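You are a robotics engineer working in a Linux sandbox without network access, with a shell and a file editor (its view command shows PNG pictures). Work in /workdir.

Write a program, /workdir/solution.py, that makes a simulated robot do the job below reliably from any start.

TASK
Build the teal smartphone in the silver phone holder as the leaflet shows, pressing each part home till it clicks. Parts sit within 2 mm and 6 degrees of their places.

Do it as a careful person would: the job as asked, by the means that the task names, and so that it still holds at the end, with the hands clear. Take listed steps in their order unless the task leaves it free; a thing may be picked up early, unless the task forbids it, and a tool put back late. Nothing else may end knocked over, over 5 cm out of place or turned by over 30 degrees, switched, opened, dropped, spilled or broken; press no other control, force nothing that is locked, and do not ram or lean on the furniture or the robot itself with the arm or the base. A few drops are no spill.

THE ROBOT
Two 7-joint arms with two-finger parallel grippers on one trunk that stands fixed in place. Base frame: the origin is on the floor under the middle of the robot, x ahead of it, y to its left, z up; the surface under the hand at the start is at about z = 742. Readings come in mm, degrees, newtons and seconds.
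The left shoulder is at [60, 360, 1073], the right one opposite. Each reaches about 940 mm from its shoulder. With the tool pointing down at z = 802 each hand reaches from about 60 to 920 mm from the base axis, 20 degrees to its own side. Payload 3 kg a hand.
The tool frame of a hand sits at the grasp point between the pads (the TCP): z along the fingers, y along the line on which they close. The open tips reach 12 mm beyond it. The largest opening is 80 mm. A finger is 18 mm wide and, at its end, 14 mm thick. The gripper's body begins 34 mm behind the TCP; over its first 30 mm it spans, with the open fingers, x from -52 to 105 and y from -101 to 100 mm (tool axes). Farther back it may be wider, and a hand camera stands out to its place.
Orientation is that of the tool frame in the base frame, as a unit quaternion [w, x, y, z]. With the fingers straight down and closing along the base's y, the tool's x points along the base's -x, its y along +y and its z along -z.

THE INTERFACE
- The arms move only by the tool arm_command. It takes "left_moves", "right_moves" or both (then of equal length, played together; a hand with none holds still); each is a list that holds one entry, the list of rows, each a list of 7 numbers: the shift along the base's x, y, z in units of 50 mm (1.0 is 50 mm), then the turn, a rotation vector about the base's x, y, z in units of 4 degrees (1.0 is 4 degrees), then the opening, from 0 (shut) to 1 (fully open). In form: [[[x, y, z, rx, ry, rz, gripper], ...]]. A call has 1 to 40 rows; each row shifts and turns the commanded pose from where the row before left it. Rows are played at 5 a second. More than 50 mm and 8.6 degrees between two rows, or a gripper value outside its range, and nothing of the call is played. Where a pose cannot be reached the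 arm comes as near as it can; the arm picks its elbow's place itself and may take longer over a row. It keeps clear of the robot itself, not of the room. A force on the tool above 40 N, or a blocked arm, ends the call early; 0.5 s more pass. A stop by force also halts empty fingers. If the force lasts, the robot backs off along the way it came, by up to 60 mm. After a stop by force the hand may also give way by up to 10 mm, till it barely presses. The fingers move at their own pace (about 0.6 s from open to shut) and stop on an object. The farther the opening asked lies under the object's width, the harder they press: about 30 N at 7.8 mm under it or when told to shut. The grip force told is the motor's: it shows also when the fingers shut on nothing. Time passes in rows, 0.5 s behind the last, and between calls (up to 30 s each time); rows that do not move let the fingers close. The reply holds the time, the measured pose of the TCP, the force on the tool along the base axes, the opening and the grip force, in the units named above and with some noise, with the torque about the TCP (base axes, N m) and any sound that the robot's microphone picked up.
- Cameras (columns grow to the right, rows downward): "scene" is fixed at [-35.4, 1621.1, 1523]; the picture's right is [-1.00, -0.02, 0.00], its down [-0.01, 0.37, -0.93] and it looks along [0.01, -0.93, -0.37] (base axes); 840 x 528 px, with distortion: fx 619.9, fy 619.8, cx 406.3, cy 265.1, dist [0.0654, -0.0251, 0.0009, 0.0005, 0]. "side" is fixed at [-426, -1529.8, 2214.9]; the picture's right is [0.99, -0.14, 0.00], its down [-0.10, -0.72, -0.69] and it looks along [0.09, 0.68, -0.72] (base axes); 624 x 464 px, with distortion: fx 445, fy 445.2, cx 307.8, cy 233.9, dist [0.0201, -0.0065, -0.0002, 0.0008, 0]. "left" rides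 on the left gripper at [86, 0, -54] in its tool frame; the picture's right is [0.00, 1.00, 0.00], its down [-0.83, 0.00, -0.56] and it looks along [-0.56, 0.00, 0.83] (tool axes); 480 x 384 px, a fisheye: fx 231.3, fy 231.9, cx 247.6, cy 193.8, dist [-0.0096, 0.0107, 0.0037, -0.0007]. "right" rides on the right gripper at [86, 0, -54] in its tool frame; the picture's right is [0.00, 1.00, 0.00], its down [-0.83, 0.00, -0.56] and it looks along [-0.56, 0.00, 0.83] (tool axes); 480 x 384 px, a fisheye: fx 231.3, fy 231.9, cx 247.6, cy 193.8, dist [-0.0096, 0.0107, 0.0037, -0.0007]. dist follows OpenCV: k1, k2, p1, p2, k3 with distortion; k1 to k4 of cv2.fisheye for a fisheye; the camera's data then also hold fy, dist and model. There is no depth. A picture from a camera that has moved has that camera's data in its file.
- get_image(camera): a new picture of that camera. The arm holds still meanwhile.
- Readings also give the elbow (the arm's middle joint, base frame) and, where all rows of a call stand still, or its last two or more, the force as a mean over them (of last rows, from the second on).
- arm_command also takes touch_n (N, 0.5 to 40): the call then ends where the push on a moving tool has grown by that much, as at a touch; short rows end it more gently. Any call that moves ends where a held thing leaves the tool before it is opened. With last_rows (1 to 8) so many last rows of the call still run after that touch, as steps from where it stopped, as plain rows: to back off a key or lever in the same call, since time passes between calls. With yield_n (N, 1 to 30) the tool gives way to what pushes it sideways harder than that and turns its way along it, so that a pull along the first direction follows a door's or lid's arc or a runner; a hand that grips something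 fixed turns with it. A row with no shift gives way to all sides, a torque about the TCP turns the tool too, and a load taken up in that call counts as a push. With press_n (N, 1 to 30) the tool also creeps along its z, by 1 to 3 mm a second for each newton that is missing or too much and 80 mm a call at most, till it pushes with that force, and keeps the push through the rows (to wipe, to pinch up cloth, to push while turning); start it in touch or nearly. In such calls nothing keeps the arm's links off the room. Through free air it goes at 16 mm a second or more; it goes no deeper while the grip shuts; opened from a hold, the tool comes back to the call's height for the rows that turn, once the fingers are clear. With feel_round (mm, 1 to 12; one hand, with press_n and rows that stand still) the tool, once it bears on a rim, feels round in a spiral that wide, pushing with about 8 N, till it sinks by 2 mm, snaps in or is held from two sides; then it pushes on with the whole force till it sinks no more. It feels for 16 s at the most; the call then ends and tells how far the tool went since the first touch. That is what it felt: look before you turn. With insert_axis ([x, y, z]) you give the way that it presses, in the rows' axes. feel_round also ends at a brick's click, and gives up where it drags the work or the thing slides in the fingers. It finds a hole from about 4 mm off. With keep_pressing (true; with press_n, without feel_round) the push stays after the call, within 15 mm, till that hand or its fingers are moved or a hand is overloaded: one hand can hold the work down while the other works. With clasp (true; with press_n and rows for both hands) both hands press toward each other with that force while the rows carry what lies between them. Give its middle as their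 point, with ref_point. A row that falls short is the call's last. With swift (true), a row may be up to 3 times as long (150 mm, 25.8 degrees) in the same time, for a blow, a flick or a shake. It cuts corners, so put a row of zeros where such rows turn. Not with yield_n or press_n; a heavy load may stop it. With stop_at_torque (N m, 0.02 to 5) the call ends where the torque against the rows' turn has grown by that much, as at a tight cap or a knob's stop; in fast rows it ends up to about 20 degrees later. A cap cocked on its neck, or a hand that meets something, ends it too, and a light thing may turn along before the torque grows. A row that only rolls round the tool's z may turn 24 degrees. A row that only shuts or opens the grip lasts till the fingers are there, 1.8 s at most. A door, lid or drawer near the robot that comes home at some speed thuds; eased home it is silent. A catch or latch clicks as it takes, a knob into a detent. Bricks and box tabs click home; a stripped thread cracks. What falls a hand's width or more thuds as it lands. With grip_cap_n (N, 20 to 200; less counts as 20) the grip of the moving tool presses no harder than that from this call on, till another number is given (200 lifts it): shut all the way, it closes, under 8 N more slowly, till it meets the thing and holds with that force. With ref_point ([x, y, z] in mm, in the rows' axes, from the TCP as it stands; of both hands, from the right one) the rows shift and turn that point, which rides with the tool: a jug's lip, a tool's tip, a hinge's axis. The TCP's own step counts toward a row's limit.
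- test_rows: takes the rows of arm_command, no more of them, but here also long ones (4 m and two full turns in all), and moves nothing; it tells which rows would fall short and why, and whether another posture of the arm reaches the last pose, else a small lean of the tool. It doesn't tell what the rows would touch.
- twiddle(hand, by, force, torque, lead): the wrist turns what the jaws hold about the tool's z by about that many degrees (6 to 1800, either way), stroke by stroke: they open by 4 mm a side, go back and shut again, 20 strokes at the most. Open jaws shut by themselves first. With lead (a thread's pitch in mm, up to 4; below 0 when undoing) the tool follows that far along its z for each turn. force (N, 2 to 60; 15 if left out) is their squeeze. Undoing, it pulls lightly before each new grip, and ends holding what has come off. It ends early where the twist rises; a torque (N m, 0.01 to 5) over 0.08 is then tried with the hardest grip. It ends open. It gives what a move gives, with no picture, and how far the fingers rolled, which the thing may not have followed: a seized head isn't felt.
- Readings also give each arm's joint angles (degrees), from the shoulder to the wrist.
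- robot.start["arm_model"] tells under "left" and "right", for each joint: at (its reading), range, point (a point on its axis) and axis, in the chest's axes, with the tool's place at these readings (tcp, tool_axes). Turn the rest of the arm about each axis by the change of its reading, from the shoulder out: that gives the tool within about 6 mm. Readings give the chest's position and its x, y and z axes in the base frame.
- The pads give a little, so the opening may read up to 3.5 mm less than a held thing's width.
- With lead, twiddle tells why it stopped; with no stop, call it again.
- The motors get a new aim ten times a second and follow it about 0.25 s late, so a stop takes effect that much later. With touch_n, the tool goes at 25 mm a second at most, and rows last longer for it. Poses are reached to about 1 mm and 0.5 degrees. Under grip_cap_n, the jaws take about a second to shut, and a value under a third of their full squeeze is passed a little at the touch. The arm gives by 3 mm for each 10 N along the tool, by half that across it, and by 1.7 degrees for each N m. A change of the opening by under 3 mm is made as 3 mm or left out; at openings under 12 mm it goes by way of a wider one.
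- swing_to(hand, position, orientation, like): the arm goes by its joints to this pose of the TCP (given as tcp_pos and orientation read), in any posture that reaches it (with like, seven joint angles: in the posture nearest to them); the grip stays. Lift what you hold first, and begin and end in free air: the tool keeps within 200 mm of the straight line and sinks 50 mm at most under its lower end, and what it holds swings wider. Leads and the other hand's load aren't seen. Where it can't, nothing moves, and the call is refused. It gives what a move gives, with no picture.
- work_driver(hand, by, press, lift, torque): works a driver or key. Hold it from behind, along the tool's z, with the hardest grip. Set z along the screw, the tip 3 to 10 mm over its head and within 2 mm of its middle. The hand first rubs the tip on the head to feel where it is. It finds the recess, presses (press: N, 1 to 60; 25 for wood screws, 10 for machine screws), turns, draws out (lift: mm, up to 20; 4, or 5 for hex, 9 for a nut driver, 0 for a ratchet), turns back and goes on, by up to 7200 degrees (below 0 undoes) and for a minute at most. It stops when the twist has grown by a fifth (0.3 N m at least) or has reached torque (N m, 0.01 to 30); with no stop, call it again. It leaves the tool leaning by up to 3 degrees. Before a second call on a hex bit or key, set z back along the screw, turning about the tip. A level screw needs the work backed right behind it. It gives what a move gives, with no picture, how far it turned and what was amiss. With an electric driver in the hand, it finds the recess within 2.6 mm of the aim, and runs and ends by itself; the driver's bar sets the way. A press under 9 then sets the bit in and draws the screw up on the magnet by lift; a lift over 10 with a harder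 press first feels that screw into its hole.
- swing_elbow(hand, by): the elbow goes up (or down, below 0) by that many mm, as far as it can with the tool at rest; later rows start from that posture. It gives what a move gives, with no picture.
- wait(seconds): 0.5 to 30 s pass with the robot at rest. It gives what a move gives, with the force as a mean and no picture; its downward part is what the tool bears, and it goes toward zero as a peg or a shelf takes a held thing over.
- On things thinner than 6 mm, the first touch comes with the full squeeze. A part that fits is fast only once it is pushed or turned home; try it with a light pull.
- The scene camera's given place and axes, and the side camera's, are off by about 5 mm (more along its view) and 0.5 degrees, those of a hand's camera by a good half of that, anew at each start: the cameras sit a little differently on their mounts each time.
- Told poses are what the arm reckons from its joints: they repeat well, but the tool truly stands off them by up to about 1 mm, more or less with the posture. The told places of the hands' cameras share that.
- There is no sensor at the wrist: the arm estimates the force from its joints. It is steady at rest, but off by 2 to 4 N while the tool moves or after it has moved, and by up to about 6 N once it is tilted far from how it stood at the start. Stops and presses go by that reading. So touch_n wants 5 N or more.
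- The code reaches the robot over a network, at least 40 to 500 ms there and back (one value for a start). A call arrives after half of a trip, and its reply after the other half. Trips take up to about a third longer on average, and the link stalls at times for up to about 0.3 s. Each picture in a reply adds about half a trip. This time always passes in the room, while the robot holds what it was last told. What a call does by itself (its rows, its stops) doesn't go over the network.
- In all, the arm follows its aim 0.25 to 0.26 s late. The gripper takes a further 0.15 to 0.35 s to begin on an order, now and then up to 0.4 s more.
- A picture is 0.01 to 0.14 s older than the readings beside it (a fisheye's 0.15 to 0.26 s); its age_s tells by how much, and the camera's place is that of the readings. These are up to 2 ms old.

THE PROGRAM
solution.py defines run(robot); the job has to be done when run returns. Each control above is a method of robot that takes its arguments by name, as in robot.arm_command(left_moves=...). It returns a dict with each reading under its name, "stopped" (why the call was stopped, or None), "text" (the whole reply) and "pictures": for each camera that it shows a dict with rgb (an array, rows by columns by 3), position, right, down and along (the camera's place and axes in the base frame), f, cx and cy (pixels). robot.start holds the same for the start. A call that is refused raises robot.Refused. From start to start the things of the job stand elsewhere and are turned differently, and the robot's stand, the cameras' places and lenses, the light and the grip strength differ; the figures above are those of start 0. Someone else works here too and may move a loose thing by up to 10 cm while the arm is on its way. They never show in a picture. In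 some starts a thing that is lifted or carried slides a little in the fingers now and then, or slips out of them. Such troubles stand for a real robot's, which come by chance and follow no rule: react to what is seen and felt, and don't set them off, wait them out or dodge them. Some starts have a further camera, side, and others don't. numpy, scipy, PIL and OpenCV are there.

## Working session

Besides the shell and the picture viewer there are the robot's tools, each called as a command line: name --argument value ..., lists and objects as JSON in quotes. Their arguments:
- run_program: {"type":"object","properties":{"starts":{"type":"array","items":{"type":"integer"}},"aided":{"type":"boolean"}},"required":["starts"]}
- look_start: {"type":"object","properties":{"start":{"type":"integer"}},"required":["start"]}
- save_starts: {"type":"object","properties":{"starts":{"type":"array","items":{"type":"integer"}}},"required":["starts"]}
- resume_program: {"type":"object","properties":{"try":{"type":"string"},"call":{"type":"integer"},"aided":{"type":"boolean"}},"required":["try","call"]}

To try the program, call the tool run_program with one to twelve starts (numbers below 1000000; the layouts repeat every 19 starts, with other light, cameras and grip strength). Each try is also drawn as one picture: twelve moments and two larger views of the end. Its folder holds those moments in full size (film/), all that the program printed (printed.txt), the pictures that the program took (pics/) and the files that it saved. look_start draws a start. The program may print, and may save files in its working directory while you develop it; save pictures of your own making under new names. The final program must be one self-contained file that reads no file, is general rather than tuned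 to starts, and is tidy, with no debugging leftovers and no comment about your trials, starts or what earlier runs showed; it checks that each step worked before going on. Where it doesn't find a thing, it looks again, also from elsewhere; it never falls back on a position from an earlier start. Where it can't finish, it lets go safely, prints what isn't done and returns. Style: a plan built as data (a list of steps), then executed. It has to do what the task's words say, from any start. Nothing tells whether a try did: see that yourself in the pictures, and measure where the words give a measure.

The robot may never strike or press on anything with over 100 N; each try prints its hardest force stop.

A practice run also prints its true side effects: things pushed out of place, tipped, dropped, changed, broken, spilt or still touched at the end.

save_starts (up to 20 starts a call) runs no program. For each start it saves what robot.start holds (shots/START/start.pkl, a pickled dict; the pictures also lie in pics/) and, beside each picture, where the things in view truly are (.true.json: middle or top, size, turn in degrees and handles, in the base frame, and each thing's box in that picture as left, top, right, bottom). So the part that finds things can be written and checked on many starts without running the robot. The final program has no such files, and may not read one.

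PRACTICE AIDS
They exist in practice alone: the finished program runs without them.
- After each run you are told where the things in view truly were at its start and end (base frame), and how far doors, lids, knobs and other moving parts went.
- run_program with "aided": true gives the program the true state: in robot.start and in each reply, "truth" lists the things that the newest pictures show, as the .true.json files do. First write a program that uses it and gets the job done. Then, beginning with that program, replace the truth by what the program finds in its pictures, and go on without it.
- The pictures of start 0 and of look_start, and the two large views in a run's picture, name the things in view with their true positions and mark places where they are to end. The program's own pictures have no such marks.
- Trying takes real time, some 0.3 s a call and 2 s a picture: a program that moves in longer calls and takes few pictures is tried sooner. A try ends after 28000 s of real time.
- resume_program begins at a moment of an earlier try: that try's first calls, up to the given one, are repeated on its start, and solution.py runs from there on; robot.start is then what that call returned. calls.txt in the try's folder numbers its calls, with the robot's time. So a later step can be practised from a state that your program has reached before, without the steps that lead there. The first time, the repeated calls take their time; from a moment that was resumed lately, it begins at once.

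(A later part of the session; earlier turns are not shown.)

run_program --starts '[78,97,57,58,60,61,62,63,65,67,69,70]' --aided true

```text
start 78: the program ran to its end; ended at 375 s after 136 calls; force stops 0; side effects: sp frame is still touched; picture: runs/036_start78/film.png
truly, at the start (base frame, mm): phone frame middle [580.0, 172.0, 745.0], turned 120.0 degrees; main board middle [737.0, 28.0, 756.0], turned -87.0 degrees; charging board middle [511.0, -102.0, 745.0], turned 4.0 degrees; processor shield middle [540.0, -463.0, 744.0], turned 56.0 degrees; earpiece middle [493.0, 2.0, 745.0], turned -83.0 degrees; main camera middle [522.0, -171.0, 745.0], turned 63.0 degrees; wide camera middle [589.0, -470.0, 745.0], turned 24.0 degrees; zoom camera middle [708.0, -314.0, 745.0], turned 48.0 degrees; loudspeaker middle [536.0, -353.0, 745.0], turned -179.0 degrees; vibration unit middle [589.0, -60.0, 744.0], turned -1.0 degrees; slim battery middle [733.0, 118.0, 756.0], turned -87.0 degrees; back cover middle [618.0, 33.0, 748.0], turned 82.0 degrees; lens cap middle [756.0, -489.0, 744.0], turned -11.0 degrees; lens cap middle [481.0, -423.0, 743.0], turned 23.0 degrees; lens cap middle [561.0, -530.0, 744.0], turned 84.0 degrees; fingerprint reader middle [587.0, -356.0, 744.0], turned -129.0 degrees
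truly, at the end (base frame, mm): phone frame middle [632.0, 208.0, 788.0], turned 119.0 degrees; main board middle [737.0, 28.0, 756.0], turned -87.0 degrees; charging board middle [511.0, -102.0, 745.0], turned 4.0 degrees; processor shield middle [540.0, -463.0, 744.0], turned 56.0 degrees; earpiece middle [493.0, 2.0, 745.0], turned -83.0 degrees; main camera middle [522.0, -171.0, 745.0], turned 63.0 degrees; loudspeaker middle [536.0, -353.0, 745.0], turned -179.0 degrees; vibration unit middle [589.0, -60.0, 744.0], turned -1.0 degrees; slim battery middle [733.0, 118.0, 756.0], turned -87.0 degrees; back cover middle [618.0, 33.0, 748.0], turned 82.0 degrees; lens cap middle [481.0, -423.0, 743.0], turned 23.0 degrees; fingerprint reader middle [587.0, -356.0, 744.0], turned -129.0 degrees; dust brush middle [715.0, 375.0, 793.0], turned -90.0 degrees; board rest middle [737.0, 28.0, 747.0], turned -87.0 degrees; swab tube middle [717.0, 435.0, 784.0], turned -90.0 degrees; cleaning caddy middle [535.0, 465.0, 757.0], turned -90.0 degrees
phone frame: the mat has no free spot; trying again
phone frame: the mat has no free spot; trying again
phone frame: the mat has no free spot; trying again
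phone frame: the mat has no free spot; trying again
phone frame: the mat has no free spot; trying again
phone frame: the mat has no free spot; trying again
phone frame: the mat has no free spot; trying again
phone frame: the mat has no free spot; trying again
phone frame: the mat has no free spot; trying again
phone frame: the mat has no free spot; trying again
phone frame: the mat has no free spot; trying again
phone frame: the mat has no free spot; trying again
phone frame: the mat has no free spot; trying again
phone frame: the mat has no free spot; trying again
the mat has no free spot; trying again
the mat has no free spot; trying again
the mat has no free spot; trying again
Giving up: could not finish
Not fitted: phone frame, charging board, main board, earpiece, radio shield, processor shield, wide camera, main camera, zoom camera, loudspeaker, vibration unit, headphone port, battery, back cover, lens cap, lens cap, lens cap, fingerprint reader
 {} t 374.7 real 736 cpu 136

start 97: the program ran to its end; ended at 2151 s after 1209 calls; force stops 0; side effects: none; picture: runs/036_start97/film.png
truly, at the start (base frame, mm): phone frame middle [580.0, 172.0, 745.0], turned 120.0 degrees; main board middle [737.0, 28.0, 756.0], turned -87.0 degrees; charging board middle [511.0, -103.0, 745.0], turned 4.0 degrees; processor shield middle [540.0, -463.0, 744.0], turned 56.0 degrees; earpiece middle [493.0, 2.0, 745.0], turned -83.0 degrees; main camera middle [522.0, -171.0, 745.0], turned 63.0 degrees; wide camera middle [588.0, -471.0, 745.0], turned 24.0 degrees; zoom camera middle [708.0, -314.0, 745.0], turned 48.0 degrees; loudspeaker middle [536.0, -353.0, 745.0], turned -179.0 degrees; vibration unit middle [589.0, -60.0, 744.0], turned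 -1.0 degrees; headphone port middle [604.0, -598.0, 745.0], turned -41.0 degrees; slim battery middle [733.0, 118.0, 756.0], turned -87.0 degrees; back cover middle [618.0, 33.0, 748.0], turned 82.0 degrees; lens cap middle [481.0, -423.0, 743.0], turned 23.0 degrees; lens cap middle [561.0, -530.0, 744.0], turned 84.0 degrees; fingerprint reader middle [587.0, -357.0, 744.0], turned -129.0 degrees
truly, at the end (base frame, mm): phone frame middle [680.0, -180.0, 759.0], turned -90.0 degrees; main board middle [716.0, -180.0, 762.0], turned -90.0 degrees; charging board middle [625.0, -180.0, 762.0], turned -90.0 degrees; loudspeaker middle [625.0, -165.0, 764.0], turned -90.0 degrees; slim battery middle [666.0, -180.0, 762.0], turned -89.0 degrees; back cover middle [680.0, -180.0, 765.0], turned -90.0 degrees; cleaning caddy middle [535.0, 465.0, 757.0], turned -90.0 degrees; screen cleaner bottle middle [720.0, 565.0, 791.0], turned -90.0 degrees; spray cap middle [720.0, 500.0, 756.0], turned -90.0 degrees; swab tube middle [717.0, 435.0, 784.0], turned -90.0 degrees; dust brush middle [715.0, 375.0, 793.0], turned -90.0 degrees
The phone is built.
phon:6 char:6 main:6 earp:8 radi:8 proc:6 wide:6 main:6 zoom:6 loud:6 vibr:6 head:8 batt:8 back:6 lens:6 lens:6 lens:8 fing:6 {'snap': 17} t 2151.2 real 2155 cpu 220

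start 57: the program ran to its end; ended at 2066 s after 1127 calls; force stops 0; side effects: none; picture: runs/036_start57/film.png
truly, at the start (base frame, mm): phone frame middle [537.0, 46.0, 745.0], turned -97.0 degrees; main board middle [718.0, 179.0, 756.0], turned -106.0 degrees; charging board middle [566.0, 235.0, 745.0], turned 33.0 degrees; processor shield middle [515.0, -375.0, 744.0], turned -106.0 degrees; radio shield middle [669.0, -393.0, 744.0], turned -179.0 degrees; earpiece middle [647.0, -242.0, 745.0], turned 136.0 degrees; main camera middle [757.0, -155.0, 745.0], turned 26.0 degrees; wide camera middle [555.0, -247.0, 745.0], turned -16.0 degrees; zoom camera middle [609.0, -263.0, 745.0], turned -68.0 degrees; loudspeaker middle [467.0, -417.0, 745.0], turned -18.0 degrees; vibration unit middle [531.0, -307.0, 744.0], turned -51.0 degrees; headphone port middle [477.0, -24.0, 745.0], turned 63.0 degrees; slim battery middle [743.0, 265.0, 756.0], turned -106.0 degrees; back cover middle [508.0, 150.0, 748.0], turned -100.0 degrees; lens cap middle [511.0, -189.0, 744.0], turned -142.0 degrees; lens cap middle [556.0, -383.0, 744.0], turned 98.0 degrees
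truly, at the end (base frame, mm): phone frame middle [630.0, -80.0, 759.0], turned -90.0 degrees; main board middle [666.0, -80.0, 762.0], turned -90.0 degrees; charging board middle [575.0, -80.0, 762.0], turned -90.0 degrees; main camera middle [676.0, -64.0, 764.0], turned 90.0 degrees; zoom camera middle [676.0, -96.0, 764.0], turned -90.0 degrees; loudspeaker middle [575.0, -66.0, 764.0], turned 91.0 degrees; slim battery middle [616.0, -80.0, 762.0], turned -89.0 degrees; back cover middle [630.0, -80.0, 765.0], turned -90.0 degrees; lens cap middle [676.0, -80.0, 772.0], turned -115.0 degrees; lens cap middle [676.0, -96.0, 772.0], turned 113.0 degrees; fingerprint reader middle [646.0, -80.0, 772.0], turned -25.0 degrees; cleaning caddy middle [485.0, 565.0, 757.0], turned -90.0 degrees; swab tube middle [667.0, 535.0, 784.0], turned -90.0 degrees; dust brush middle [665.0, 475.0, 793.0], turned -90.0 degrees; screen cleaner bottle middle [670.0, 665.0, 791.0], turned -90.0 degrees; spray cap middle [670.0, 600.0, 756.0], turned -90.0 degrees
battery: the left hand was stopped: stopped in row 3 (left hand): the held thing left the tool; the commanded pose is now the measured one; trying again
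lens cap: the right hand was stopped: stopped in row 21 (right hand): the held thing left the tool; the commanded pose is now the measured one; trying again
The phone is built.
phon:6 char:6 main:6 earp:6 radi:6 proc:6 wide:6 main:6 zoom:6 loud:6 vibr:6 head:6 batt:13 back:6 lens:6 lens:19 lens:6 fing:6 {'snap': 17} t 2065.9 real 2078 cpu 223

start 58: the program ran to its end; ended at 1863 s after 1129 calls; force stops 1, the hardest at 40 N; side effects: none; picture: runs/036_start58/film.png
truly, at the start (base frame, mm): phone frame middle [404.0, 34.0, 745.0], turned -8.0 degrees; main board middle [581.0, 125.0, 756.0], turned -90.0 degrees; charging board middle [431.0, -217.0, 745.0], turned 0.0 degrees; processor shield middle [654.0, -124.0, 744.0], turned 102.0 degrees; radio shield middle [584.0, -205.0, 744.0], turned 66.0 degrees; earpiece middle [519.0, -387.0, 745.0], turned -147.0 degrees; main camera middle [348.0, -167.0, 745.0], turned 132.0 degrees; wide camera middle [435.0, -289.0, 745.0], turned 69.0 degrees; zoom camera middle [462.0, -328.0, 745.0], turned -179.0 degrees; loudspeaker middle [505.0, -58.0, 745.0], turned 66.0 degrees; vibration unit middle [521.0, -334.0, 744.0], turned 144.0 degrees; headphone port middle [627.0, -248.0, 745.0], turned 112.0 degrees; slim battery middle [582.0, 215.0, 756.0], turned -90.0 degrees; back cover middle [756.0, 180.0, 748.0], turned 20.0 degrees; lens cap middle [556.0, -322.0, 744.0], turned -101.0 degrees; lens cap middle [486.0, -231.0, 744.0], turned 99.0 degrees
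truly, at the end (base frame, mm): phone frame middle [530.0, -129.0, 759.0], turned -90.0 degrees; main board middle [567.0, -129.0, 762.0], turned -90.0 degrees; charging board middle [476.0, -129.0, 762.0], turned -90.0 degrees; main camera middle [577.0, -113.0, 764.0], turned -180.0 degrees; wide camera middle [577.0, -129.0, 764.0], turned 0.0 degrees; zoom camera middle [577.0, -145.0, 764.0], turned -91.0 degrees; loudspeaker middle [476.0, -115.0, 764.0], turned 90.0 degrees; slim battery middle [517.0, -129.0, 762.0], turned -90.0 degrees; back cover middle [530.0, -129.0, 765.0], turned -90.0 degrees; lens cap middle [577.0, -129.0, 772.0], turned -83.0 degrees; lens cap middle [577.0, -145.0, 772.0], turned 128.0 degrees; lens cap middle [577.0, -113.0, 772.0], turned 21.0 degrees; fingerprint reader middle [546.0, -129.0, 772.0], turned 103.0 degrees; cleaning caddy middle [385.0, 515.0, 757.0], turned -90.0 degrees; screen cleaner bottle middle [570.0, 615.0, 791.0], turned -90.0 degrees; swab tube middle [567.0, 485.0, 784.0], turned -90.0 degrees
fingerprint reader: the right hand was stopped: stopped in row 1 (right hand): the force on the tool passed its limit at 40 N (the readings are from after the stop); the commanded pose is now the measured one; trying again
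The phone is built.
phon:6 char:6 main:6 earp:12 radi:6 proc:8 wide:6 main:6 zoom:6 loud:6 vibr:6 head:8 batt:6 back:6 lens:6 lens:6 lens:6 fing:8 {'snap': 17} t 1862.4 real 1968 cpu 219

start 60: the program ran to its end; ended at 1994 s after 1087 calls; force stops 0; side effects: none; picture: runs/036_start60/film.png
truly, at the start (base frame, mm): phone frame middle [403.0, 4.0, 745.0], turned -2.0 degrees; main board middle [593.0, 174.0, 756.0], turned -90.0 degrees; charging board middle [436.0, -254.0, 745.0], turned -91.0 degrees; processor shield middle [614.0, -15.0, 744.0], turned -99.0 degrees; radio shield middle [535.0, -344.0, 744.0], turned -131.0 degrees; earpiece middle [400.0, -118.0, 745.0], turned -2.0 degrees; main camera middle [599.0, -425.0, 745.0], turned 94.0 degrees; wide camera middle [416.0, -355.0, 745.0], turned -4.0 degrees; zoom camera middle [520.0, -174.0, 745.0], turned -158.0 degrees; loudspeaker middle [684.0, -199.0, 745.0], turned 179.0 degrees; vibration unit middle [452.0, -394.0, 744.0], turned 149.0 degrees; headphone port middle [397.0, -183.0, 745.0], turned 138.0 degrees; slim battery middle [594.0, 264.0, 756.0], turned -90.0 degrees; back cover middle [455.0, 206.0, 748.0], turned -15.0 degrees; lens cap middle [428.0, -171.0, 744.0], turned 71.0 degrees; lens cap middle [394.0, -423.0, 744.0], turned 142.0 degrees
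truly, at the end (base frame, mm): phone frame middle [530.0, -79.0, 759.0], turned -90.0 degrees; main board middle [566.0, -79.0, 762.0], turned -90.0 degrees; charging board middle [475.0, -79.0, 762.0], turned -90.0 degrees; zoom camera middle [576.0, -95.0, 764.0], turned -91.0 degrees; slim battery middle [516.0, -79.0, 762.0], turned -91.0 degrees; back cover middle [530.0, -79.0, 765.0], turned -90.0 degrees; lens cap middle [576.0, -79.0, 772.0], turned 98.0 degrees; lens cap middle [576.0, -95.0, 772.0], turned -164.0 degrees; lens cap middle [576.0, -63.0, 772.0], turned 77.0 degrees; fingerprint reader middle [546.0, -79.0, 772.0], turned -139.0 degrees; cleaning caddy middle [385.0, 565.0, 757.0], turned -90.0 degrees; swab tube middle [567.0, 535.0, 784.0], turned -90.0 degrees; dust brush middle [565.0, 475.0, 793.0], turned -90.0 degrees; screen cleaner bottle middle [570.0, 665.0, 791.0], turned -90.0 degrees; spray cap middle [570.0, 600.0, 756.0], turned -90.0 degrees; leaflet middle [733.0, 780.0, 875.0], turned -90.0 degrees
The phone is built.
phon:10 char:6 main:6 earp:6 radi:6 proc:8 wide:6 main:6 zoom:6 loud:6 vibr:6 head:6 batt:6 back:6 lens:6 lens:6 lens:6 fing:6 {'snap': 17} t 1994.2 real 2059 cpu 211

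start 61: the program ran to its end; ended at 2259 s after 1119 calls; force stops 0; side effects: none; picture: runs/036_start61/film.png
truly, at the start (base frame, mm): phone frame middle [369.0, 18.0, 745.0], turned -165.0 degrees; main board middle [621.0, 120.0, 756.0], turned -94.0 degrees; charging board middle [515.0, 16.0, 745.0], turned -177.0 degrees; processor shield middle [434.0, -253.0, 744.0], turned 177.0 degrees; radio shield middle [551.0, -390.0, 744.0], turned 108.0 degrees; earpiece middle [467.0, 27.0, 745.0], turned -111.0 degrees; main camera middle [461.0, -378.0, 745.0], turned 83.0 degrees; wide camera middle [485.0, -214.0, 745.0], turned 137.0 degrees; zoom camera middle [656.0, -74.0, 745.0], turned 7.0 degrees; loudspeaker middle [378.0, -149.0, 745.0], turned 87.0 degrees; headphone port middle [448.0, -337.0, 745.0], turned -52.0 degrees; slim battery middle [627.0, 210.0, 756.0], turned -94.0 degrees; back cover middle [500.0, 157.0, 748.0], turned 2.0 degrees; lens cap middle [356.0, -290.0, 744.0], turned 6.0 degrees; lens cap middle [328.0, -445.0, 742.0], turned 72.0 degrees; fingerprint reader middle [590.0, -334.0, 744.0], turned -104.0 degrees
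truly, at the end (base frame, mm): phone frame middle [530.0, -80.0, 759.0], turned -90.0 degrees; charging board middle [475.0, -80.0, 762.0], turned -90.0 degrees; main camera middle [576.0, -64.0, 764.0], turned 90.0 degrees; zoom camera middle [576.0, -96.0, 764.0], turned 88.0 degrees; back cover middle [530.0, -80.0, 765.0], turned -90.0 degrees; lens cap middle [576.0, -80.0, 772.0], turned 27.0 degrees; lens cap middle [576.0, -96.0, 772.0], turned 120.0 degrees; fingerprint reader middle [546.0, -80.0, 772.0], turned -107.0 degrees; cleaning caddy middle [385.0, 565.0, 757.0], turned -90.0 degrees; swab tube middle [567.0, 535.0, 784.0], turned -90.0 degrees; dust brush middle [565.0, 475.0, 793.0], turned -90.0 degrees; screen cleaner bottle middle [570.0, 665.0, 791.0], turned -90.0 degrees; spray cap middle [570.0, 600.0, 756.0], turned -90.0 degrees; leaflet middle [734.0, 780.0, 875.0], turned -90.0 degrees
The phone is built.
phon:6 char:6 main:6 earp:6 radi:6 proc:6 wide:6 main:6 zoom:6 loud:6 vibr:8 head:6 batt:6 back:6 lens:6 lens:6 lens:8 fing:6 {'snap': 17} t 2258.8 real 2242 cpu 235

start 62: the program ran to its end; ended at 1796 s after 1087 calls; force stops 0; side effects: none; picture: runs/036_start62/film.png
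truly, at the start (base frame, mm): phone frame middle [415.0, -47.0, 745.0], turned -88.0 degrees; main board middle [571.0, 32.0, 756.0], turned -76.0 degrees; charging board middle [392.0, -51.0, 749.0], turned -32.0 degrees; processor shield middle [325.0, -223.0, 742.0], turned -98.0 degrees; radio shield middle [359.0, -305.0, 744.0], turned 86.0 degrees; earpiece middle [362.0, -449.0, 745.0], turned 33.0 degrees; main camera middle [436.0, -365.0, 745.0], turned 22.0 degrees; wide camera middle [406.0, -467.0, 745.0], turned 12.0 degrees; zoom camera middle [422.0, -304.0, 745.0], turned -50.0 degrees; loudspeaker middle [517.0, -326.0, 745.0], turned 80.0 degrees; vibration unit middle [405.0, -130.0, 744.0], turned -125.0 degrees; headphone port middle [402.0, -350.0, 745.0], turned 14.0 degrees; slim battery middle [550.0, 120.0, 756.0], turned -76.0 degrees; back cover middle [425.0, 151.0, 748.0], turned -66.0 degrees; lens cap middle [347.0, -185.0, 744.0], turned -77.0 degrees; lens cap middle [655.0, -473.0, 744.0], turned 149.0 degrees
truly, at the end (base frame, mm): phone frame middle [530.0, -180.0, 759.0], turned -90.0 degrees; main board middle [566.0, -180.0, 762.0], turned -90.0 degrees; charging board middle [475.0, -180.0, 762.0], turned -90.0 degrees; processor shield middle [556.0, -164.0, 763.0], turned -90.0 degrees; radio shield middle [556.0, -196.0, 763.0], turned 90.0 degrees; main camera middle [577.0, -164.0, 764.0], turned 90.0 degrees; zoom camera middle [577.0, -196.0, 764.0], turned -92.0 degrees; loudspeaker middle [475.0, -165.0, 764.0], turned 90.0 degrees; vibration unit middle [475.0, -189.0, 763.0], turned -89.0 degrees; headphone port middle [475.0, -200.0, 763.0], turned 90.0 degrees; slim battery middle [516.0, -180.0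, 762.0], turned -90.0 degrees; back cover middle [530.0, -180.0, 765.0], turned -90.0 degrees; lens cap middle [577.0, -196.0, 772.0], turned -60.0 degrees; lens cap middle [577.0, -164.0, 772.0], turned -174.0 degrees; lens cap middle [577.0, -180.0, 772.0], turned 107.0 degrees; fingerprint reader middle [546.0, -180.0, 772.0], turned 167.0 degrees
The phone is built.
phon:10 char:6 main:6 earp:6 radi:6 proc:8 wide:6 main:6 zoom:6 loud:6 vibr:6 head:6 batt:6 back:6 lens:6 lens:6 lens:6 fing:6 {'snap': 17} t 1795.7 real 1934 cpu 215

start 63: the program ran to its end; ended at 1895 s after 1175 calls; force stops 0; side effects: none; picture: runs/036_start63/film.png
truly, at the start (base frame, mm): phone frame middle [495.0, -61.0, 745.0], turned 84.0 degrees; main board middle [647.0, 80.0, 756.0], turned -82.0 degrees; charging board middle [544.0, -136.0, 753.0], turned -27.0 degrees; processor shield middle [640.0, -348.0, 744.0], turned 176.0 degrees; radio shield middle [683.0, -348.0, 744.0], turned -112.0 degrees; earpiece middle [578.0, -357.0, 745.0], turned 20.0 degrees; main camera middle [492.0, -271.0, 745.0], turned 160.0 degrees; wide camera middle [412.0, -129.0, 745.0], turned -149.0 degrees; zoom camera middle [492.0, -391.0, 745.0], turned 57.0 degrees; loudspeaker middle [488.0, -517.0, 745.0], turned 22.0 degrees; vibration unit middle [528.0, -302.0, 744.0], turned -75.0 degrees; headphone port middle [444.0, -196.0, 745.0], turned 141.0 degrees; slim battery middle [635.0, 169.0, 756.0], turned -82.0 degrees; back cover middle [473.0, 129.0, 748.0], turned 37.0 degrees; lens cap middle [442.0, -486.0, 744.0], turned -3.0 degrees; lens cap middle [520.0, -343.0, 744.0], turned -23.0 degrees
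truly, at the end (base frame, mm): phone frame middle [580.0, -179.0, 759.0], turned -90.0 degrees; charging board middle [525.0, -179.0, 762.0], turned -90.0 degrees; main camera middle [626.0, -163.0, 764.0], turned -180.0 degrees; wide camera middle [626.0, -179.0, 764.0], turned 90.0 degrees; zoom camera middle [627.0, -195.0, 764.0], turned 90.0 degrees; back cover middle [580.0, -179.0, 765.0], turned -90.0 degrees; lens cap middle [626.0, -195.0, 772.0], turned 62.0 degrees; lens cap middle [626.0, -163.0, 772.0], turned 29.0 degrees; fingerprint reader middle [596.0, -179.0, 772.0], turned 1.0 degrees; cleaning caddy middle [435.0, 465.0, 757.0], turned -90.0 degrees; screen cleaner bottle middle [620.0, 565.0, 791.0], turned -90.0 degrees; spray cap middle [620.0, 500.0, 756.0], turned -90.0 degrees; swab tube middle [617.0, 435.0, 784.0], turned -90.0 degrees; dust brush middle [615.0, 375.0, 793.0], turned -90.0 degrees; leaflet middle [783.0, 680.0, 875.0], turned -90.0 degrees
The phone is built.
phon:14 char:6 main:6 earp:6 radi:12 proc:6 wide:6 main:6 zoom:6 loud:6 vibr:6 head:6 batt:6 back:6 lens:6 lens:6 lens:6 fing:6 {'snap': 17} t 1894.9 real 2009 cpu 221

start 65: the program ran to its end; ended at 1838 s after 1146 calls; force stops 0; side effects: none; picture: runs/036_start65/film.png
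truly, at the start (base frame, mm): phone frame middle [443.0, 70.0, 745.0], turned 151.0 degrees; main board middle [622.0, 194.0, 756.0], turned -96.0 degrees; charging board middle [510.0, -169.0, 745.0], turned -101.0 degrees; processor shield middle [421.0, -130.0, 744.0], turned -32.0 degrees; radio shield middle [529.0, -86.0, 744.0], turned 32.0 degrees; earpiece middle [450.0, -335.0, 745.0], turned 102.0 degrees; main camera middle [651.0, -297.0, 745.0], turned 81.0 degrees; wide camera middle [656.0, -369.0, 745.0], turned 18.0 degrees; zoom camera middle [714.0, -173.0, 745.0], turned 42.0 degrees; loudspeaker middle [590.0, -182.0, 745.0], turned 159.0 degrees; vibration unit middle [587.0, 31.0, 744.0], turned 59.0 degrees; slim battery middle [632.0, 284.0, 756.0], turned -96.0 degrees; back cover middle [474.0, 282.0, 748.0], turned 47.0 degrees; lens cap middle [594.0, -348.0, 744.0], turned -127.0 degrees; lens cap middle [637.0, -153.0, 744.0], turned 24.0 degrees; lens cap middle [542.0, 50.0, 744.0], turned 28.0 degrees
truly, at the end (base frame, mm): phone frame middle [580.0, -29.0, 759.0], turned -90.0 degrees; main board middle [616.0, -29.0, 762.0], turned -90.0 degrees; charging board middle [525.0, -29.0, 762.0], turned -90.0 degrees; slim battery middle [566.0, -29.0, 762.0], turned -90.0 degrees; back cover middle [580.0, -29.0, 765.0], turned -90.0 degrees; lens cap middle [627.0, -29.0, 772.0], turned -98.0 degrees; lens cap middle [627.0, -45.0, 772.0], turned 62.0 degrees; lens cap middle [627.0, -13.0, 772.0], turned 14.0 degrees; fingerprint reader middle [596.0, -29.0, 772.0], turned -18.0 degrees; cleaning caddy middle [435.0, 615.0, 757.0], turned -90.0 degrees; dust brush middle [615.0, 525.0, 793.0], turned -90.0 degrees; swab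 tube middle [617.0, 585.0, 784.0], turned -90.0 degrees; spray cap middle [620.0, 650.0, 756.0], turned -90.0 degrees; screen cleaner bottle middle [620.0, 715.0, 791.0], turned -90.0 degrees
fingerprint reader: the right hand was stopped: stopped in row 1 (right hand): the held thing left the tool; the commanded pose is now the measured one; trying again
The phone is built.
phon:6 char:6 main:6 earp:6 radi:8 proc:6 wide:6 main:6 zoom:8 loud:6 vibr:8 head:6 batt:6 back:6 lens:6 lens:6 lens:6 fing:10 {'snap': 17} t 1838.2 real 1852 cpu 204

start 67: the program ran to its end; ended at 1894 s after 1078 calls; force stops 0; side effects: none; picture: runs/036_start67/film.png
truly, at the start (base frame, mm): phone frame middle [450.0, 143.0, 745.0], turned -95.0 degrees; main board middle [592.0, 194.0, 756.0], turned -87.0 degrees; charging board middle [413.0, -118.0, 745.0], turned -63.0 degrees; processor shield middle [376.0, -267.0, 744.0], turned -3.0 degrees; radio shield middle [437.0, -243.0, 744.0], turned 42.0 degrees; earpiece middle [518.0, 51.0, 745.0], turned 30.0 degrees; main camera middle [566.0, -181.0, 745.0], turned -102.0 degrees; wide camera middle [514.0, -120.0, 745.0], turned 69.0 degrees; zoom camera middle [558.0, -149.0, 745.0], turned -79.0 degrees; loudspeaker middle [531.0, -316.0, 745.0], turned -60.0 degrees; vibration unit middle [591.0, -149.0, 744.0], turned -151.0 degrees; headphone port middle [330.0, -300.0, 744.0], turned 115.0 degrees; slim battery middle [587.0, 284.0, 756.0], turned -87.0 degrees; back cover middle [493.0, 302.0, 748.0], turned -3.0 degrees; lens cap middle [357.0, -126.0, 744.0], turned -171.0 degrees; lens cap middle [370.0, -35.0, 744.0], turned 160.0 degrees
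truly, at the end (base frame, mm): phone frame middle [530.0, -30.0, 759.0], turned -90.0 degrees; main board middle [566.0, -30.0, 762.0], turned -90.0 degrees; charging board middle [475.0, -30.0, 762.0], turned -90.0 degrees; slim battery middle [516.0, -30.0, 762.0], turned -90.0 degrees; back cover middle [530.0, -30.0, 765.0], turned -90.0 degrees; lens cap middle [576.0, -14.0, 772.0], turned -170.0 degrees; lens cap middle [576.0, -30.0, 772.0], turned -177.0 degrees; lens cap middle [576.0, -46.0, 772.0], turned 77.0 degrees; fingerprint reader middle [546.0, -30.0, 772.0], turned 9.0 degrees; cleaning caddy middle [385.0, 615.0, 757.0], turned -90.0 degrees; dust brush middle [565.0, 525.0, 793.0], turned -90.0 degrees; swab tube middle [567.0, 585.0, 784.0], turned -90.0 degrees; spray cap middle [570.0, 650.0, 756.0], turned -90.0 degrees; screen cleaner bottle middle [570.0, 715.0, 791.0], turned -90.0 degrees
fingerprint reader: the right hand was stopped: stopped in row 5 (right hand): the held thing left the tool; the commanded pose is now the measured one; trying again
The phone is built.
phon:6 char:6 main:6 earp:6 radi:6 proc:6 wide:6 main:6 zoom:6 loud:6 vibr:6 head:8 batt:6 back:6 lens:6 lens:6 lens:6 fing:13 {'snap': 17} t 1894.1 real 2011 cpu 208

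start 69: the program ran to its end; ended at 1884 s after 1159 calls; force stops 0; side effects: none; picture: runs/036_start69/film.png
truly, at the start (base frame, mm): phone frame middle [508.0, 34.0, 745.0], turned -94.0 degrees; main board middle [643.0, 171.0, 756.0], turned -95.0 degrees; charging board middle [428.0, 39.0, 748.0], turned -112.0 degrees; processor shield middle [640.0, -20.0, 744.0], turned 34.0 degrees; radio shield middle [630.0, -310.0, 744.0], turned -12.0 degrees; main camera middle [640.0, -224.0, 745.0], turned 79.0 degrees; wide camera middle [596.0, -154.0, 745.0], turned -128.0 degrees; zoom camera middle [404.0, -423.0, 745.0], turned -36.0 degrees; loudspeaker middle [590.0, -222.0, 745.0], turned -164.0 degrees; vibration unit middle [398.0, -148.0, 744.0], turned -84.0 degrees; headphone port middle [569.0, -166.0, 745.0], turned 3.0 degrees; slim battery middle [651.0, 261.0, 756.0], turned -95.0 degrees; back cover middle [491.0, 174.0, 748.0], turned 125.0 degrees; lens cap middle [571.0, -276.0, 744.0], turned 50.0 degrees; lens cap middle [444.0, -97.0, 744.0], turned 175.0 degrees; fingerprint reader middle [564.0, -318.0, 744.0], turned -17.0 degrees
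truly, at the end (base frame, mm): phone frame middle [580.0, -80.0, 759.0], turned -90.0 degrees; main board middle [616.0, -80.0, 762.0], turned -90.0 degrees; charging board middle [525.0, -80.0, 762.0], turned -90.0 degrees; main camera middle [626.0, -64.0, 764.0], turned 90.0 degrees; zoom camera middle [626.0, -96.0, 764.0], turned 89.0 degrees; slim battery middle [566.0, -80.0, 762.0], turned -90.0 degrees; back cover middle [580.0, -80.0, 765.0], turned -90.0 degrees; lens cap middle [626.0, -64.0, 772.0], turned 78.0 degrees; lens cap middle [626.0, -96.0, 772.0], turned 58.0 degrees; lens cap middle [626.0, -80.0, 772.0], turned -161.0 degrees; fingerprint reader middle [596.0, -80.0, 772.0], turned -29.0 degrees; cleaning caddy middle [435.0, 565.0, 757.0], turned -90.0 degrees; swab tube middle [617.0, 535.0, 784.0], turned -90.0 degrees; dust brush middle [615.0, 475.0, 793.0], turned -90.0 degrees; screen cleaner bottle middle [620.0, 665.0, 791.0], turned -90.0 degrees; spray cap middle [620.0, 600.0, 756.0], turned -90.0 degrees
processor shield: the right hand was stopped: stopped in row 2 (right hand): the held thing left the tool; the commanded pose is now the measured one; trying again
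processor shield: the right hand was stopped: stopped in row 2 (right hand): the held thing left the tool; the commanded pose is now the measured one; trying again
zoom camera: it slid in the fingers; trying again
loudspeaker: it slid in the fingers; trying again
The phone is built.
phon:10 char:21 main:6 earp:6 radi:6 proc:12 wide:6 main:6 zoom:10 loud:10 vibr:6 head:6 batt:6 back:6 lens:6 lens:6 lens:6 fing:6 {'snap': 17} t 1884.1 real 2042 cpu 263

start 70: the program ran to its end; ended at 1967 s after 1139 calls; force stops 0; side effects: none; picture: runs/036_start70/film.png
truly, at the start (base frame, mm): phone frame middle [399.0, 156.0, 745.0], turned -159.0 degrees; main board middle [627.0, 279.0, 756.0], turned -95.0 degrees; charging board middle [606.0, 99.0, 745.0], turned -152.0 degrees; processor shield middle [565.0, -62.0, 744.0], turned 165.0 degrees; radio shield middle [365.0, -31.0, 744.0], turned 109.0 degrees; earpiece middle [492.0, -241.0, 745.0], turned 50.0 degrees; main camera middle [538.0, -142.0, 745.0], turned 129.0 degrees; wide camera middle [381.0, -337.0, 745.0], turned -176.0 degrees; zoom camera middle [486.0, 108.0, 745.0], turned -95.0 degrees; loudspeaker middle [379.0, 6.0, 745.0], turned 133.0 degrees; vibration unit middle [579.0, -235.0, 744.0], turned 127.0 degrees; headphone port middle [515.0, 146.0, 745.0], turned -169.0 degrees; slim battery middle [634.0, 369.0, 756.0], turned -95.0 degrees; back cover middle [404.0, 326.0, 748.0], turned 154.0 degrees; lens cap middle [625.0, -201.0, 744.0], turned -158.0 degrees; lens cap middle [548.0, -319.0, 744.0], turned -49.0 degrees
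truly, at the end (base frame, mm): phone frame middle [530.0, 20.0, 759.0], turned -90.0 degrees; main board middle [566.0, 20.0, 762.0], turned -90.0 degrees; charging board middle [475.0, 20.0, 762.0], turned -90.0 degrees; zoom camera middle [576.0, 4.0, 764.0], turned -91.0 degrees; slim battery middle [516.0, 20.0, 762.0], turned -91.0 degrees; back cover middle [530.0, 20.0, 765.0], turned -90.0 degrees; lens cap middle [576.0, 4.0, 772.0], turned -116.0 degrees; lens cap middle [576.0, 20.0, 772.0], turned -27.0 degrees; lens cap middle [576.0, 36.0, 772.0], turned 153.0 degrees; fingerprint reader middle [546.0, 20.0, 772.0], turned -95.0 degrees; cleaning caddy middle [385.0, 665.0, 757.0], turned -90.0 degrees; dust brush middle [565.0, 575.0, 793.0], turned -90.0 degrees; swab tube middle [567.0, 635.0, 784.0], turned -90.0 degrees; spray cap middle [570.0, 700.0, 756.0], turned -90.0 degrees; screen cleaner bottle middle [570.0, 765.0, 791.0], turned -90.0 degrees
lens cap: the right hand was stopped: stopped in row 19 (right hand): the held thing left the tool; the commanded pose is now the measured one; trying again
The phone is built.
phon:6 char:6 main:6 earp:6 radi:6 proc:6 wide:6 main:6 zoom:6 loud:6 vibr:6 head:6 batt:6 back:14 lens:13 lens:6 lens:6 fing:6 {'snap': 17, 'thud': 1} t 1967.3 real 2155 cpu 247
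```

```bash
cd /workdir/runs; diff -r ../dev/src ../dev/src_036 && echo same; sed -n '7,40p' 036_start78/events.txt | cut -c1-230 | uniq | head -24; echo; echo 97; sed -n '/== phone frame/,/== charging/p' 036_start97/events.txt | cut -c1-200; echo; echo 58; sed -n '/== finger/,$p' 036_start58/events.txt | cut -c1-260; echo; echo 70; sed -n '/== back cover/,$p' 036_start70/events.txt | grep -v 'sink\|phone \[' | cut -c1-220 | head -32
```

```text
same
31   seek phone frame [581.1, 173.2, 742.0, 119.7, 0.0] [([580.0, 172.0], 742.0, 120.0, 0)]
31   seek board rest [738.6, 28.9, 742.0, 92.8, 0.0] [([737.0, 28.0], 742.0, -87.0, 0)]
31   seek main board [738.5, 28.8, 752.8, -87.0, 0.0] [([737.0, 28.0], 753.0, -87.0, 0)]
31   seek battery [734.2, 118.7, 751.9, -87.0, 0.0] [([733.0, 118.0], 753.0, -87.0, 0)]
31   seek charging board [512.3, -101.6, 742.0, 3.3, 0.0] [([511.0, -102.0], 742.0, 4.0, 0)]
31   gather [('lens c', 563.0, -529.0, 1.13), ('lens c', 756.0, -488.0, 0.9), ('wide c', 590.0, -469.0, 1.27), ('radio ', 869.0, -409.0, 1.19), ('finger', 588.0, -355.0, 1.46), ('main c', 524.0, -170.0, 1.7), ('zoom c', 710.0, -31
31 == phone frame t 180.6 real 515 n 57
33   measure right phone  > phone frame False [0.62, -0.33, 0.0] [579.6, 171.7, 744.4, 118.4, 0.0] ([632.0, 208.0], 742.0, 119.0, 0)
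37   seek phone frame [633.2, 208.8, 742.0, 119.4, 0.0] [([632.0, 208.0], 742.0, 119.0, 0)]
39   measure left phone  > phone frame True [0.0, 1.35, 0.0] [632.9, 209.0, 742.0, 119.4, 0.0] ([632.0, 208.0], 742.0, 119.0, 0)
39   pick phone frame cost 0.2 hold [0.0, 0.0, 1.3, -90.0, 0.0] seatyaw False 60.0 68.0
39    sink 3.5/0 2.5/-1 1.6/-0 0.1/-0 xy [-0.2 -0.2] F [ 0. -1.]
39   held w 58.9 31.9
39   ! put_down the mat has no free spot ([632.7, 208.3, 786.9, 29.3, 0.5], 58.9, None, -7.4) 
39   ! put_down the mat has no free spot ([632.8, 208.3, 786.8, 29.3, 0.5], 58.9, None, -7.4) 
39   ! put_down the mat has no free spot ([632.7, 208.3, 786.8, 29.3, 0.5], 58.9, None, -7.4) 
39   ! put_down the mat has no free spot ([632.8, 208.3, 786.8, 29.3, 0.5], 58.9, None, -7.4) 

97
31 == phone frame t 182.8 real 517 n 58
33   measure right phone  > phone frame True [0.67, 1.45, 0.0] [580.8, 172.1, 742.4, 119.6, 0.0] ([580.0, 172.0], 742.0, 120.0, 0)
33   pick phone frame cost 1.1 hold [0.0, 0.0, 1.3, -90.0, 0.0] seatyaw -90 60.0 68.0
33    sink 3.3/0 2.1/0 0.8/1 -0.2/1 xy [-0.4 -0. ] F [-0. -1.]
33   held w 59.0 38.2
35    phone [-0.23 -0.27  0.13] []
35    sink 3.5/0 2.5/2 2.1/4 1.3/6 xy [-0.1  0. ] F [-3.  0.]
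37    phone [ 0.24  0.34 -0.11] []
37   measure right phone  > phone frame True [-7.05, 1.54, 0.34] ('SEAT', [-0.2, -0.0, 0.1, 0.0, 0.3], 'off 0.22') ([680.0, -180.0], 756.0, -90.0, 0)
37   press [-0.0, 0.0, 3.3, 90.0, 0.0] 0
37    sink 6.0/0 4.8/0 3.5/0 2.6/2 2.6/5 2.5/8 xy [0.2 0.3] F [-2.  2.]
37 == charging board t 313.1 real 622 n 107

58
143 == fingerprint reader t 1752.3 real 1874 n 922
145   measure right finger > fingerprint reader True [1.21, 1.47, 0.0] [657.8, 37.9, 742.0, 14.1, 0.0] ([657.0, 39.0], 742.0, 65.0, 0)
145   pick fingerprint reader cost 0.5 hold [0.0, 0.0, 1.3, -15.0, 0.0] seatyaw 135 15.0 23.0
145    sink 4.0/-0 2.5/1 1.4/1 0.1/1 xy [-0.4  0.1] F [ 1. -0.]
145   ! move the right hand was stopped: stopped in row 1 (right hand): the force on the tool passed its limit at 40 N (the ([659.1, 38.5, 746.0, -1.0, 0.2], 10.7, 10.6, 0.7) 
145   ! in grasp
147   measure right finger > fingerprint reader True [-0.3, -0.24, 0.0] [657.5, 39.7, 742.0, 20.3, 0.0] ([657.0, 41.0], 742.0, 62.0, 0)
147   pick fingerprint reader cost 0.7 hold [-1.9, 0.5, 1.3, -15.0, 0.0] seatyaw 135 15.0 23.0
147    sink 4.2/0 2.8/0 1.9/0 0.0/1 xy [-0.4 -0. ] F [-0. -1.]
147   held w 13.5 13.0
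149    phone [-0.09  0.23 -0.06] [-0.16  0.66  0.02]
149    sink 3.8/-0 2.9/-0 1.7/0 -0.1/0 xy [0.5 0. ] F [-1.  1.]
151    phone [ 0.37 -0.04 -0.02] [0.24 0.46 0.08]
151   measure right finger > fingerprint reader True [-0.27, -0.27, -0.07] ('SEAT', [-0.1, 0.1, 1.6, 153.7, 0.1], 'off 0.15') ([547.0, -129.0], 771.0, 103.0, 0)
151   press [0.0, 0.0, 3.7, 180.0, 0.0] 0
151    sink 5.7/0 4.5/0 4.3/3 4.2/5 3.8/11 3.6/14 2.9/18snap xy [-0.7 -0.2] F [-4. -3.]

70
109 == back cover t 1333.8 real 1559 n 648
111   measure left back c > back cover True [0.4, 1.43, 0.0] [405.5, 325.3, 742.2, 153.7, 0.0] ([404.0, 326.0], 742.0, 154.0, 0)
111   pick back cover cost 0.2 hold [0.0, -4.0, 3.0, 90.0, 0.0] seatyaw 90 60.0 68.0
111   held w 59.3 35.7
115   measure left back c > back cover True [-10.55, 1.17, -0.61] ('SEAT', [0.7, -1.3, 1.5, 0.1, 0.3], 'off 1.51') ([529.0, 20.0], 760.0, -90.0, 0)
115   pick back cover cost 0.2 hold [0.0, -4.0, 3.0, 90.0, 0.0] seatyaw 90 60.0 68.0
115   held w 59.1 35.3
119   measure left back c > back cover True [-0.61, 1.13, -0.57] ('SEAT', [0.7, -1.2, 1.2, -0.2, 0.2], 'off 1.37') ([529.0, 20.0], 760.0, -90.0, 0)
119   pick back cover cost 0.2 hold [0.0, -4.0, 3.0, 90.0, 0.0] seatyaw 90 60.0 68.0
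119   held w 59.1 34.4
123   measure left back c > back cover True [-1.14, 1.12, -0.69] ('SEAT', [1.0, -0.3, 1.4, -0.1, 0.3], 'off 1.04') ([530.0, 20.0], 760.0, -90.0, 0)
123   press [0.0, -4.0, 10.0, 90.0, 0.0] 0
123 == lens cap t 1554.5 real 1787 n 777
125   measure right lens c > lens cap True [0.37, 1.85, 0.0] [548.3, -319.4, 742.0, 0.5, 0.0] ([548.0, -319.0], 742.0, -49.0, 0)
125   pick lens cap cost 0.1 hold [0.0, 0.0, 1.3, 45.0, 0.0] seatyaw 165 12.0 20.0
125   held w 10.8 17.5
126   heard thud
126   ! move the right hand was stopped: stopped in row 19 (right hand): the held thing left the tool; the commanded pose i ([575.4, -10.6, 786.7, 71.8, 0.4], 7.7, 59.1, 9.6) 
126   ! in lay
126   empty 7.7 0.1
130   gather [('lens c', 574.0, -38.0, 1.42)]
132   measure left lens c > lens cap True [0.01, 0.05, 0.07] [574.9, -38.9, 742.0, -89.1, 0.0] ([573.0, -38.0], 742.0, -27.0, 0)
132   pick lens cap cost 0.4 hold [2.0, 0.0, 1.3, 0.0, 0.0] seatyaw 0 12.0 20.0
132   held w 10.8 17.7
134   slide 2
136   measure left lens c > lens cap True [0.3, 0.25, 0.25] ('SEAT', [-0.3, -0.2, 2.0, -2.1, 0.5], 'off 0.34') ([577.0, 20.0], 771.0, -27.0, 0)
136   press [0.0, 0.0, 3.8, -0.0, 0.0] 0
136 == lens cap t 1708.5 real 1922 n 850
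138   measure left lens c > lens cap True [0.21, 1.77, 0.0] [445.5, -201.2, 742.0, -15.6, 0.0] ([444.0, -200.0], 742.0, 160.0, 0)
138   pick lens cap cost 0.4 hold [-0.3, 1.0, 1.3, -75.0, 0.0] seatyaw 0 12.0 20.0
138   held w 10.8 12.3
142   measure left lens c > lens cap True [-10.87, 1.72, 0.17] ('SEAT', [0.3, -0.2, 2.1, 72.5, 0.0], 'off 0.34') ([577.0, 36.0], 771.0, 154.0, 0)
```

```bash
cd /workdir/runs; echo 69; sed -n '/== charging/,/== main/p' 036_start69/events.txt | grep -v 'sink\|phone \[' | cut -c1-220; echo 57;  sed -n '/== lens/,/== finger/p' 036_start57/events.txt | grep -v 'sink\|phone \[' | cut -c1-220; echo 63; sed -n '/== phone/,/== charg/p' 036_start63/events.txt | grep -v 'phone \[' | cut -c1-200; sed -n '/def spots/,/def press_pose/p' ../dev/src/g_bench.py
```

```text
69
41 == charging board t 306.9 real 617 n 119
56   seek charging board [401.4, 73.4, 742.0, -111.6, 0.0] [([400.0, 73.0], 742.0, -112.0, 0)]
58   measure right chargi > charging board True [0.0, 1.4, 0.0] [401.0, 72.3, 742.1, -111.9, 0.0] ([400.0, 73.0], 742.0, -112.0, 0)
58   pick charging board cost 0.0 hold [0.0, -4.4, 3.1, 180.0, 0.0] seatyaw 180 12.4 20.4
58   held w 11.8 33.8
62   measure right chargi > charging board True [0.32, 1.31, 0.42] ('SEAT', [0.3, -0.2, 0.9, -0.2, 0.1], 'off 0.40') ([526.0, -81.0], 760.0, -90.0, 0)
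62   press [0.0, -4.4, 5.4, 180.0, 0.0] 0
62 == main board t 445.6 real 748 n 181
57
122 == lens cap t 1595.7 real 1679 n 753
124   measure left lens c > lens cap True [0.35, 1.68, 0.0] [510.3, -190.0, 742.0, -27.1, 0.0] ([511.0, -189.0], 742.0, -142.0, 0)
124   pick lens cap cost 1.1 hold [0.0, 0.0, 1.3, -75.0, 0.0] seatyaw 15 12.0 20.0
124   held w 10.6 13.6
128   measure left lens c > lens cap True [-6.55, 1.66, 0.2] ('SEAT', [-0.2, -0.5, 2.2, 85.2, 0.0], 'off 0.54') ([676.0, -79.0], 771.0, -115.0, 0)
128   press [0.0, 0.0, 3.8, 0.0, 0.0] 0
128 == lens cap t 1679.2 real 1747 n 797
130   measure right lens c > lens cap True [0.25, 1.78, 0.0] [555.4, -383.6, 742.0, -7.1, 0.0] ([556.0, -383.0], 742.0, 98.0, 0)
130   pick lens cap cost 0.3 hold [0.7, 0.7, 1.3, 45.0, 0.0] seatyaw 180 12.0 20.0
130   held w 10.9 12.7
131   ! move the right hand was stopped: stopped in row 21 (right hand): the held thing left the tool; the commanded pose i ([675.9, -63.5, 787.5, 90.1, 0.4], 7.0, 10.6, 12.9) 
131   ! in lay
131   empty 7.0 0.1
135   seek lens cap [622.4, -91.1, 769.6, -13.1, 0.0] [([676.0, -79.0], 770.0, -115.0, 0), ([622.0, -90.0], 770.0, -12.0, 180), ([688.0, -3.0], 742.0, 85.0, 0)]
137   measure right lens c > lens cap True [0.17, 0.18, 0.0] [622.3, -91.1, 770.6, -8.2, 0.0] ([622.0, -90.0], 770.0, -12.0, 180)
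137   pick lens cap cost 7.4 hold [-0.0, -6.4, 6.8, 90.0, 45.0] seatyaw False 12.0 20.0
137   held w 10.9 12.9
137   sweep [695.0, -182.2, 750.2, 15.6, 24.0] [565.0, -218.6, 750.2, 15.6, 24.0] [34.4, 54.5, 1.1, 77.4, -32.0, 83.9, -32.5]
141   gather [('lens c', 629.0, -201.0, 1.35)]
143   measure right lens c > lens cap True [-0.04, -0.06, 0.0] [629.2, -200.7, 742.0, -3.4, 0.0] ([629.0, -200.0], 742.0, -28.0, 0)
143   pick lens cap cost 0.4 hold [0.3, 1.0, 1.3, 75.0, 0.0] seatyaw 180 12.0 20.0
143   held w 10.9 15.6
147   measure right lens c > lens cap True [0.21, 0.22, 0.12] ('SEAT', [0.5, -0.0, 2.3, 91.2, 0.4], 'off 0.45') ([676.0, -63.0], 771.0, -9.0, 0)
147   press [-1.5, 0.0, 3.8, 180.0, 0.0] 0
147 == lens cap t 1885.8 real 1927 n 881
149   measure right lens c > lens cap True [0.19, 1.68, 0.0] [687.9, -3.6, 742.0, 2.3, 0.0] ([688.0, -3.0], 742.0, 85.0, 0)
149   pick lens cap cost 0.7 hold [-0.5, -0.9, 1.3, 60.0, 0.0] seatyaw 180 12.0 20.0
149   held w 10.9 16.1
153   measure right lens c > lens cap True [0.39, 1.61, 0.2] ('SEAT', [0.2, -0.0, 2.0, 113.4, 0.0], 'off 0.23') ([676.0, -95.0], 771.0, 113.0, 0)
153   press [1.5, 0.0, 3.8, 180.0, 0.0] 0
153 == fingerprint reader t 1967.3 real 2002 n 922
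63
31 == phone frame t 189.0 real 521 n 71
33   measure left phone  > phone frame True [-0.31, 1.4, 0.0] [493.8, -59.9, 742.0, 83.4, 0.0] ([495.0, -61.0], 742.0, 84.0, 0)
35   measure right chargi > charging board True [-0.25, 1.26, 0.07] [542.4, -135.2, 750.1, -26.3, 0.6] ([544.0, -136.0], 750.0, -27.0, 0)
35   pick charging board cost 0.4 hold [0.0, -1.4, 3.1, 90.0, 0.0] seatyaw False 7.5 15.5
35    sink 3.8/0 2.5/1 1.4/1 -0.3/2 xy [-0.2  0.1] F [ 0. -0.]
35   held w 7.0 17.4
35    sink 11.1/-0 9.9/-0 8.4/-0 6.9/-0 5.9/-0 4.9/-0 4.1/-0 3.9/2 3.8/6 xy [0.5 0.6] F [-2. -0.]
35   put down [538.8, 21.6, 786.8, 83.4, 0.2]
37   measure right phone  > phone frame True [-3.14, 1.26, 0.0] [494.1, -59.8, 742.1, 83.9, 0.0] ([495.0, -61.0], 742.0, 84.0, 0)
37   pick phone frame cost 0.2 hold [0.0, 0.0, 1.3, 90.0, 0.0] seatyaw 90 60.0 68.0
37    sink 3.6/0 2.4/1 1.2/1 0.3/2 -0.7/1 xy [-0.6 -0. ] F [1. 0.]
37   held w 59.0 35.0
39    sink 4.7/-0 3.1/-0 2.2/1 1.9/2 1.6/4 0.3/8 xy [ 0.1 -0.3] F [-2. -2.]
41   measure right phone  > phone frame True [0.0, 0.92, 0.19] ('SEAT', [-0.9, -2.5, 1.2, -0.8, 0.2], 'off 2.69') ([577.0, -179.0], 756.0, -90.0, 2)
41   pick phone frame cost 0.1 hold [0.0, 0.0, 1.3, 90.0, 0.0] seatyaw 90 60.0 68.0
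41    sink 2.9/0 1.7/-1 0.6/-1 -0.7/-1 xy [-0.1  0.3] F [-0.  2.]
41   held w 59.0 34.5
43    sink 4.2/0 3.3/0 2.2/0 0.8/1 0.3/2 0.4/2 -0.6/5 xy [0.4 0.5] F [-2. -1.]
45   measure right phone  > phone frame True [-14.93, 1.25, 0.26] ('SEAT', [-0.3, 0.3, 0.0, 0.0, 0.4], 'off 0.39') ([580.0, -180.0], 756.0, -90.0, 0)
45   press [-0.0, 0.0, 3.3, 90.0, 0.0] 0
45    sink 5.2/-0 4.1/-0 2.9/-1 2.8/1 2.8/7 2.7/11 xy [ 0.3 -0. ] F [-1. -1.]
45 == charging board t 428.4 real 720 n 182
    def spots(self, hands, near):
        """Spots on the table that the hands reach from any side, the nearest first."""
        spots = grid(np.arange(-200, 200, 20), np.arange(-400, 400, 20), [0]) + (*self.bench.holder.pose[:2, 3], TABLE)
        spots = [pose(*spot) for spot in spots if abs(spot[1]) < ARM_ACROSS - 30]
        spots = [spot for spot in spots if all(hand.stretch(spot) < ARM_REACH - 50 for hand in hands)]
        spots = [spot for spot in spots if self.room([spot @ pose(yaw=yaw) for yaw in range(0, 360, 45)]) > BODY_ROOM]
        return sorted(spots, key=lambda spot: apart(spot, near))

    def rolling_sweep(self, hand):
        """Start and end of a low sweep over bare mat, for the hand leaning the other way."""
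        lean = rigid(turn([0, ROLL_TO, 0]))
        lowest = apply(lean, np.r_[apply(inverse(hand.grip.hold), hand.load.part.shape.points), finger_points(0)])[:, 2].min()
        height = ROLL_ROOM - lowest
        things = [self.bench.leaflet, *self.bench.things(hand.load)]
        for spot, wrist in itertools.product(self.spots([hand], hand.pose), (45, 0, 90)):
            middle = hand.posed(*spot[:2, 3], TABLE + height, wrist)
            frames = [middle @ pose(x=x) @ lean for x in np.linspace(0.5, -0.5, 9) * ROLL_SWEEP]
            strip = apply(middle, grid(np.linspace(-0.8, 0.6, 18) * ROLL_SWEEP, np.linspace(-35, 35, 8), [-height]))
            if (min(map(self.bench.inside_mat, strip[::3])) > 15 and all(thing.gaps(strip).min() > 5 for thing in things)
                    and clearance(frames, BODY, things).min() > 8
                    and all(hand.strain(frame) < 1 and hand.stretch(frame) > ARM_EASY + 30 for frame in frames)):
                return frames[0], frames[-1]
        raise Setback("the mat has no free stretch")

    def free_spot(self, hands, hand):
        """A pose for the hand on bare mat nearby, where any hand can grip its load again from any side."""
        hold = hand.grip.hold
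        points = np.r_[finger_points(hand.width + 20), np.c_[disc(50), np.zeros(20)],
                       apply(inverse(hold), hand.load.part.shape.underside[::3])]
        spots, lean = self.spots(hands, hand.pose), inverse(levelled(hold)) @ hold
        for room in (20, 8):
            for spot, wrist in itertools.product(spots, (45, -45, 0, 90)):
                frame = hand.posed(*spot[:2, 3], TABLE + hold[2, 3], wrist) @ lean
                flat = apply(frame, points) * (1, 1, 0) + (0, 0, TABLE)
                if (min(map(self.bench.inside_mat, flat[::5])) > room and np.isfinite(hand.strain(frame))
                        and all(thing.gaps(flat).min() > room for thing in self.bench.things(hand.load))):
                    return frame
        raise Setback("the mat has no free spot")

    def press_pose(self, hand, step, thing):
```

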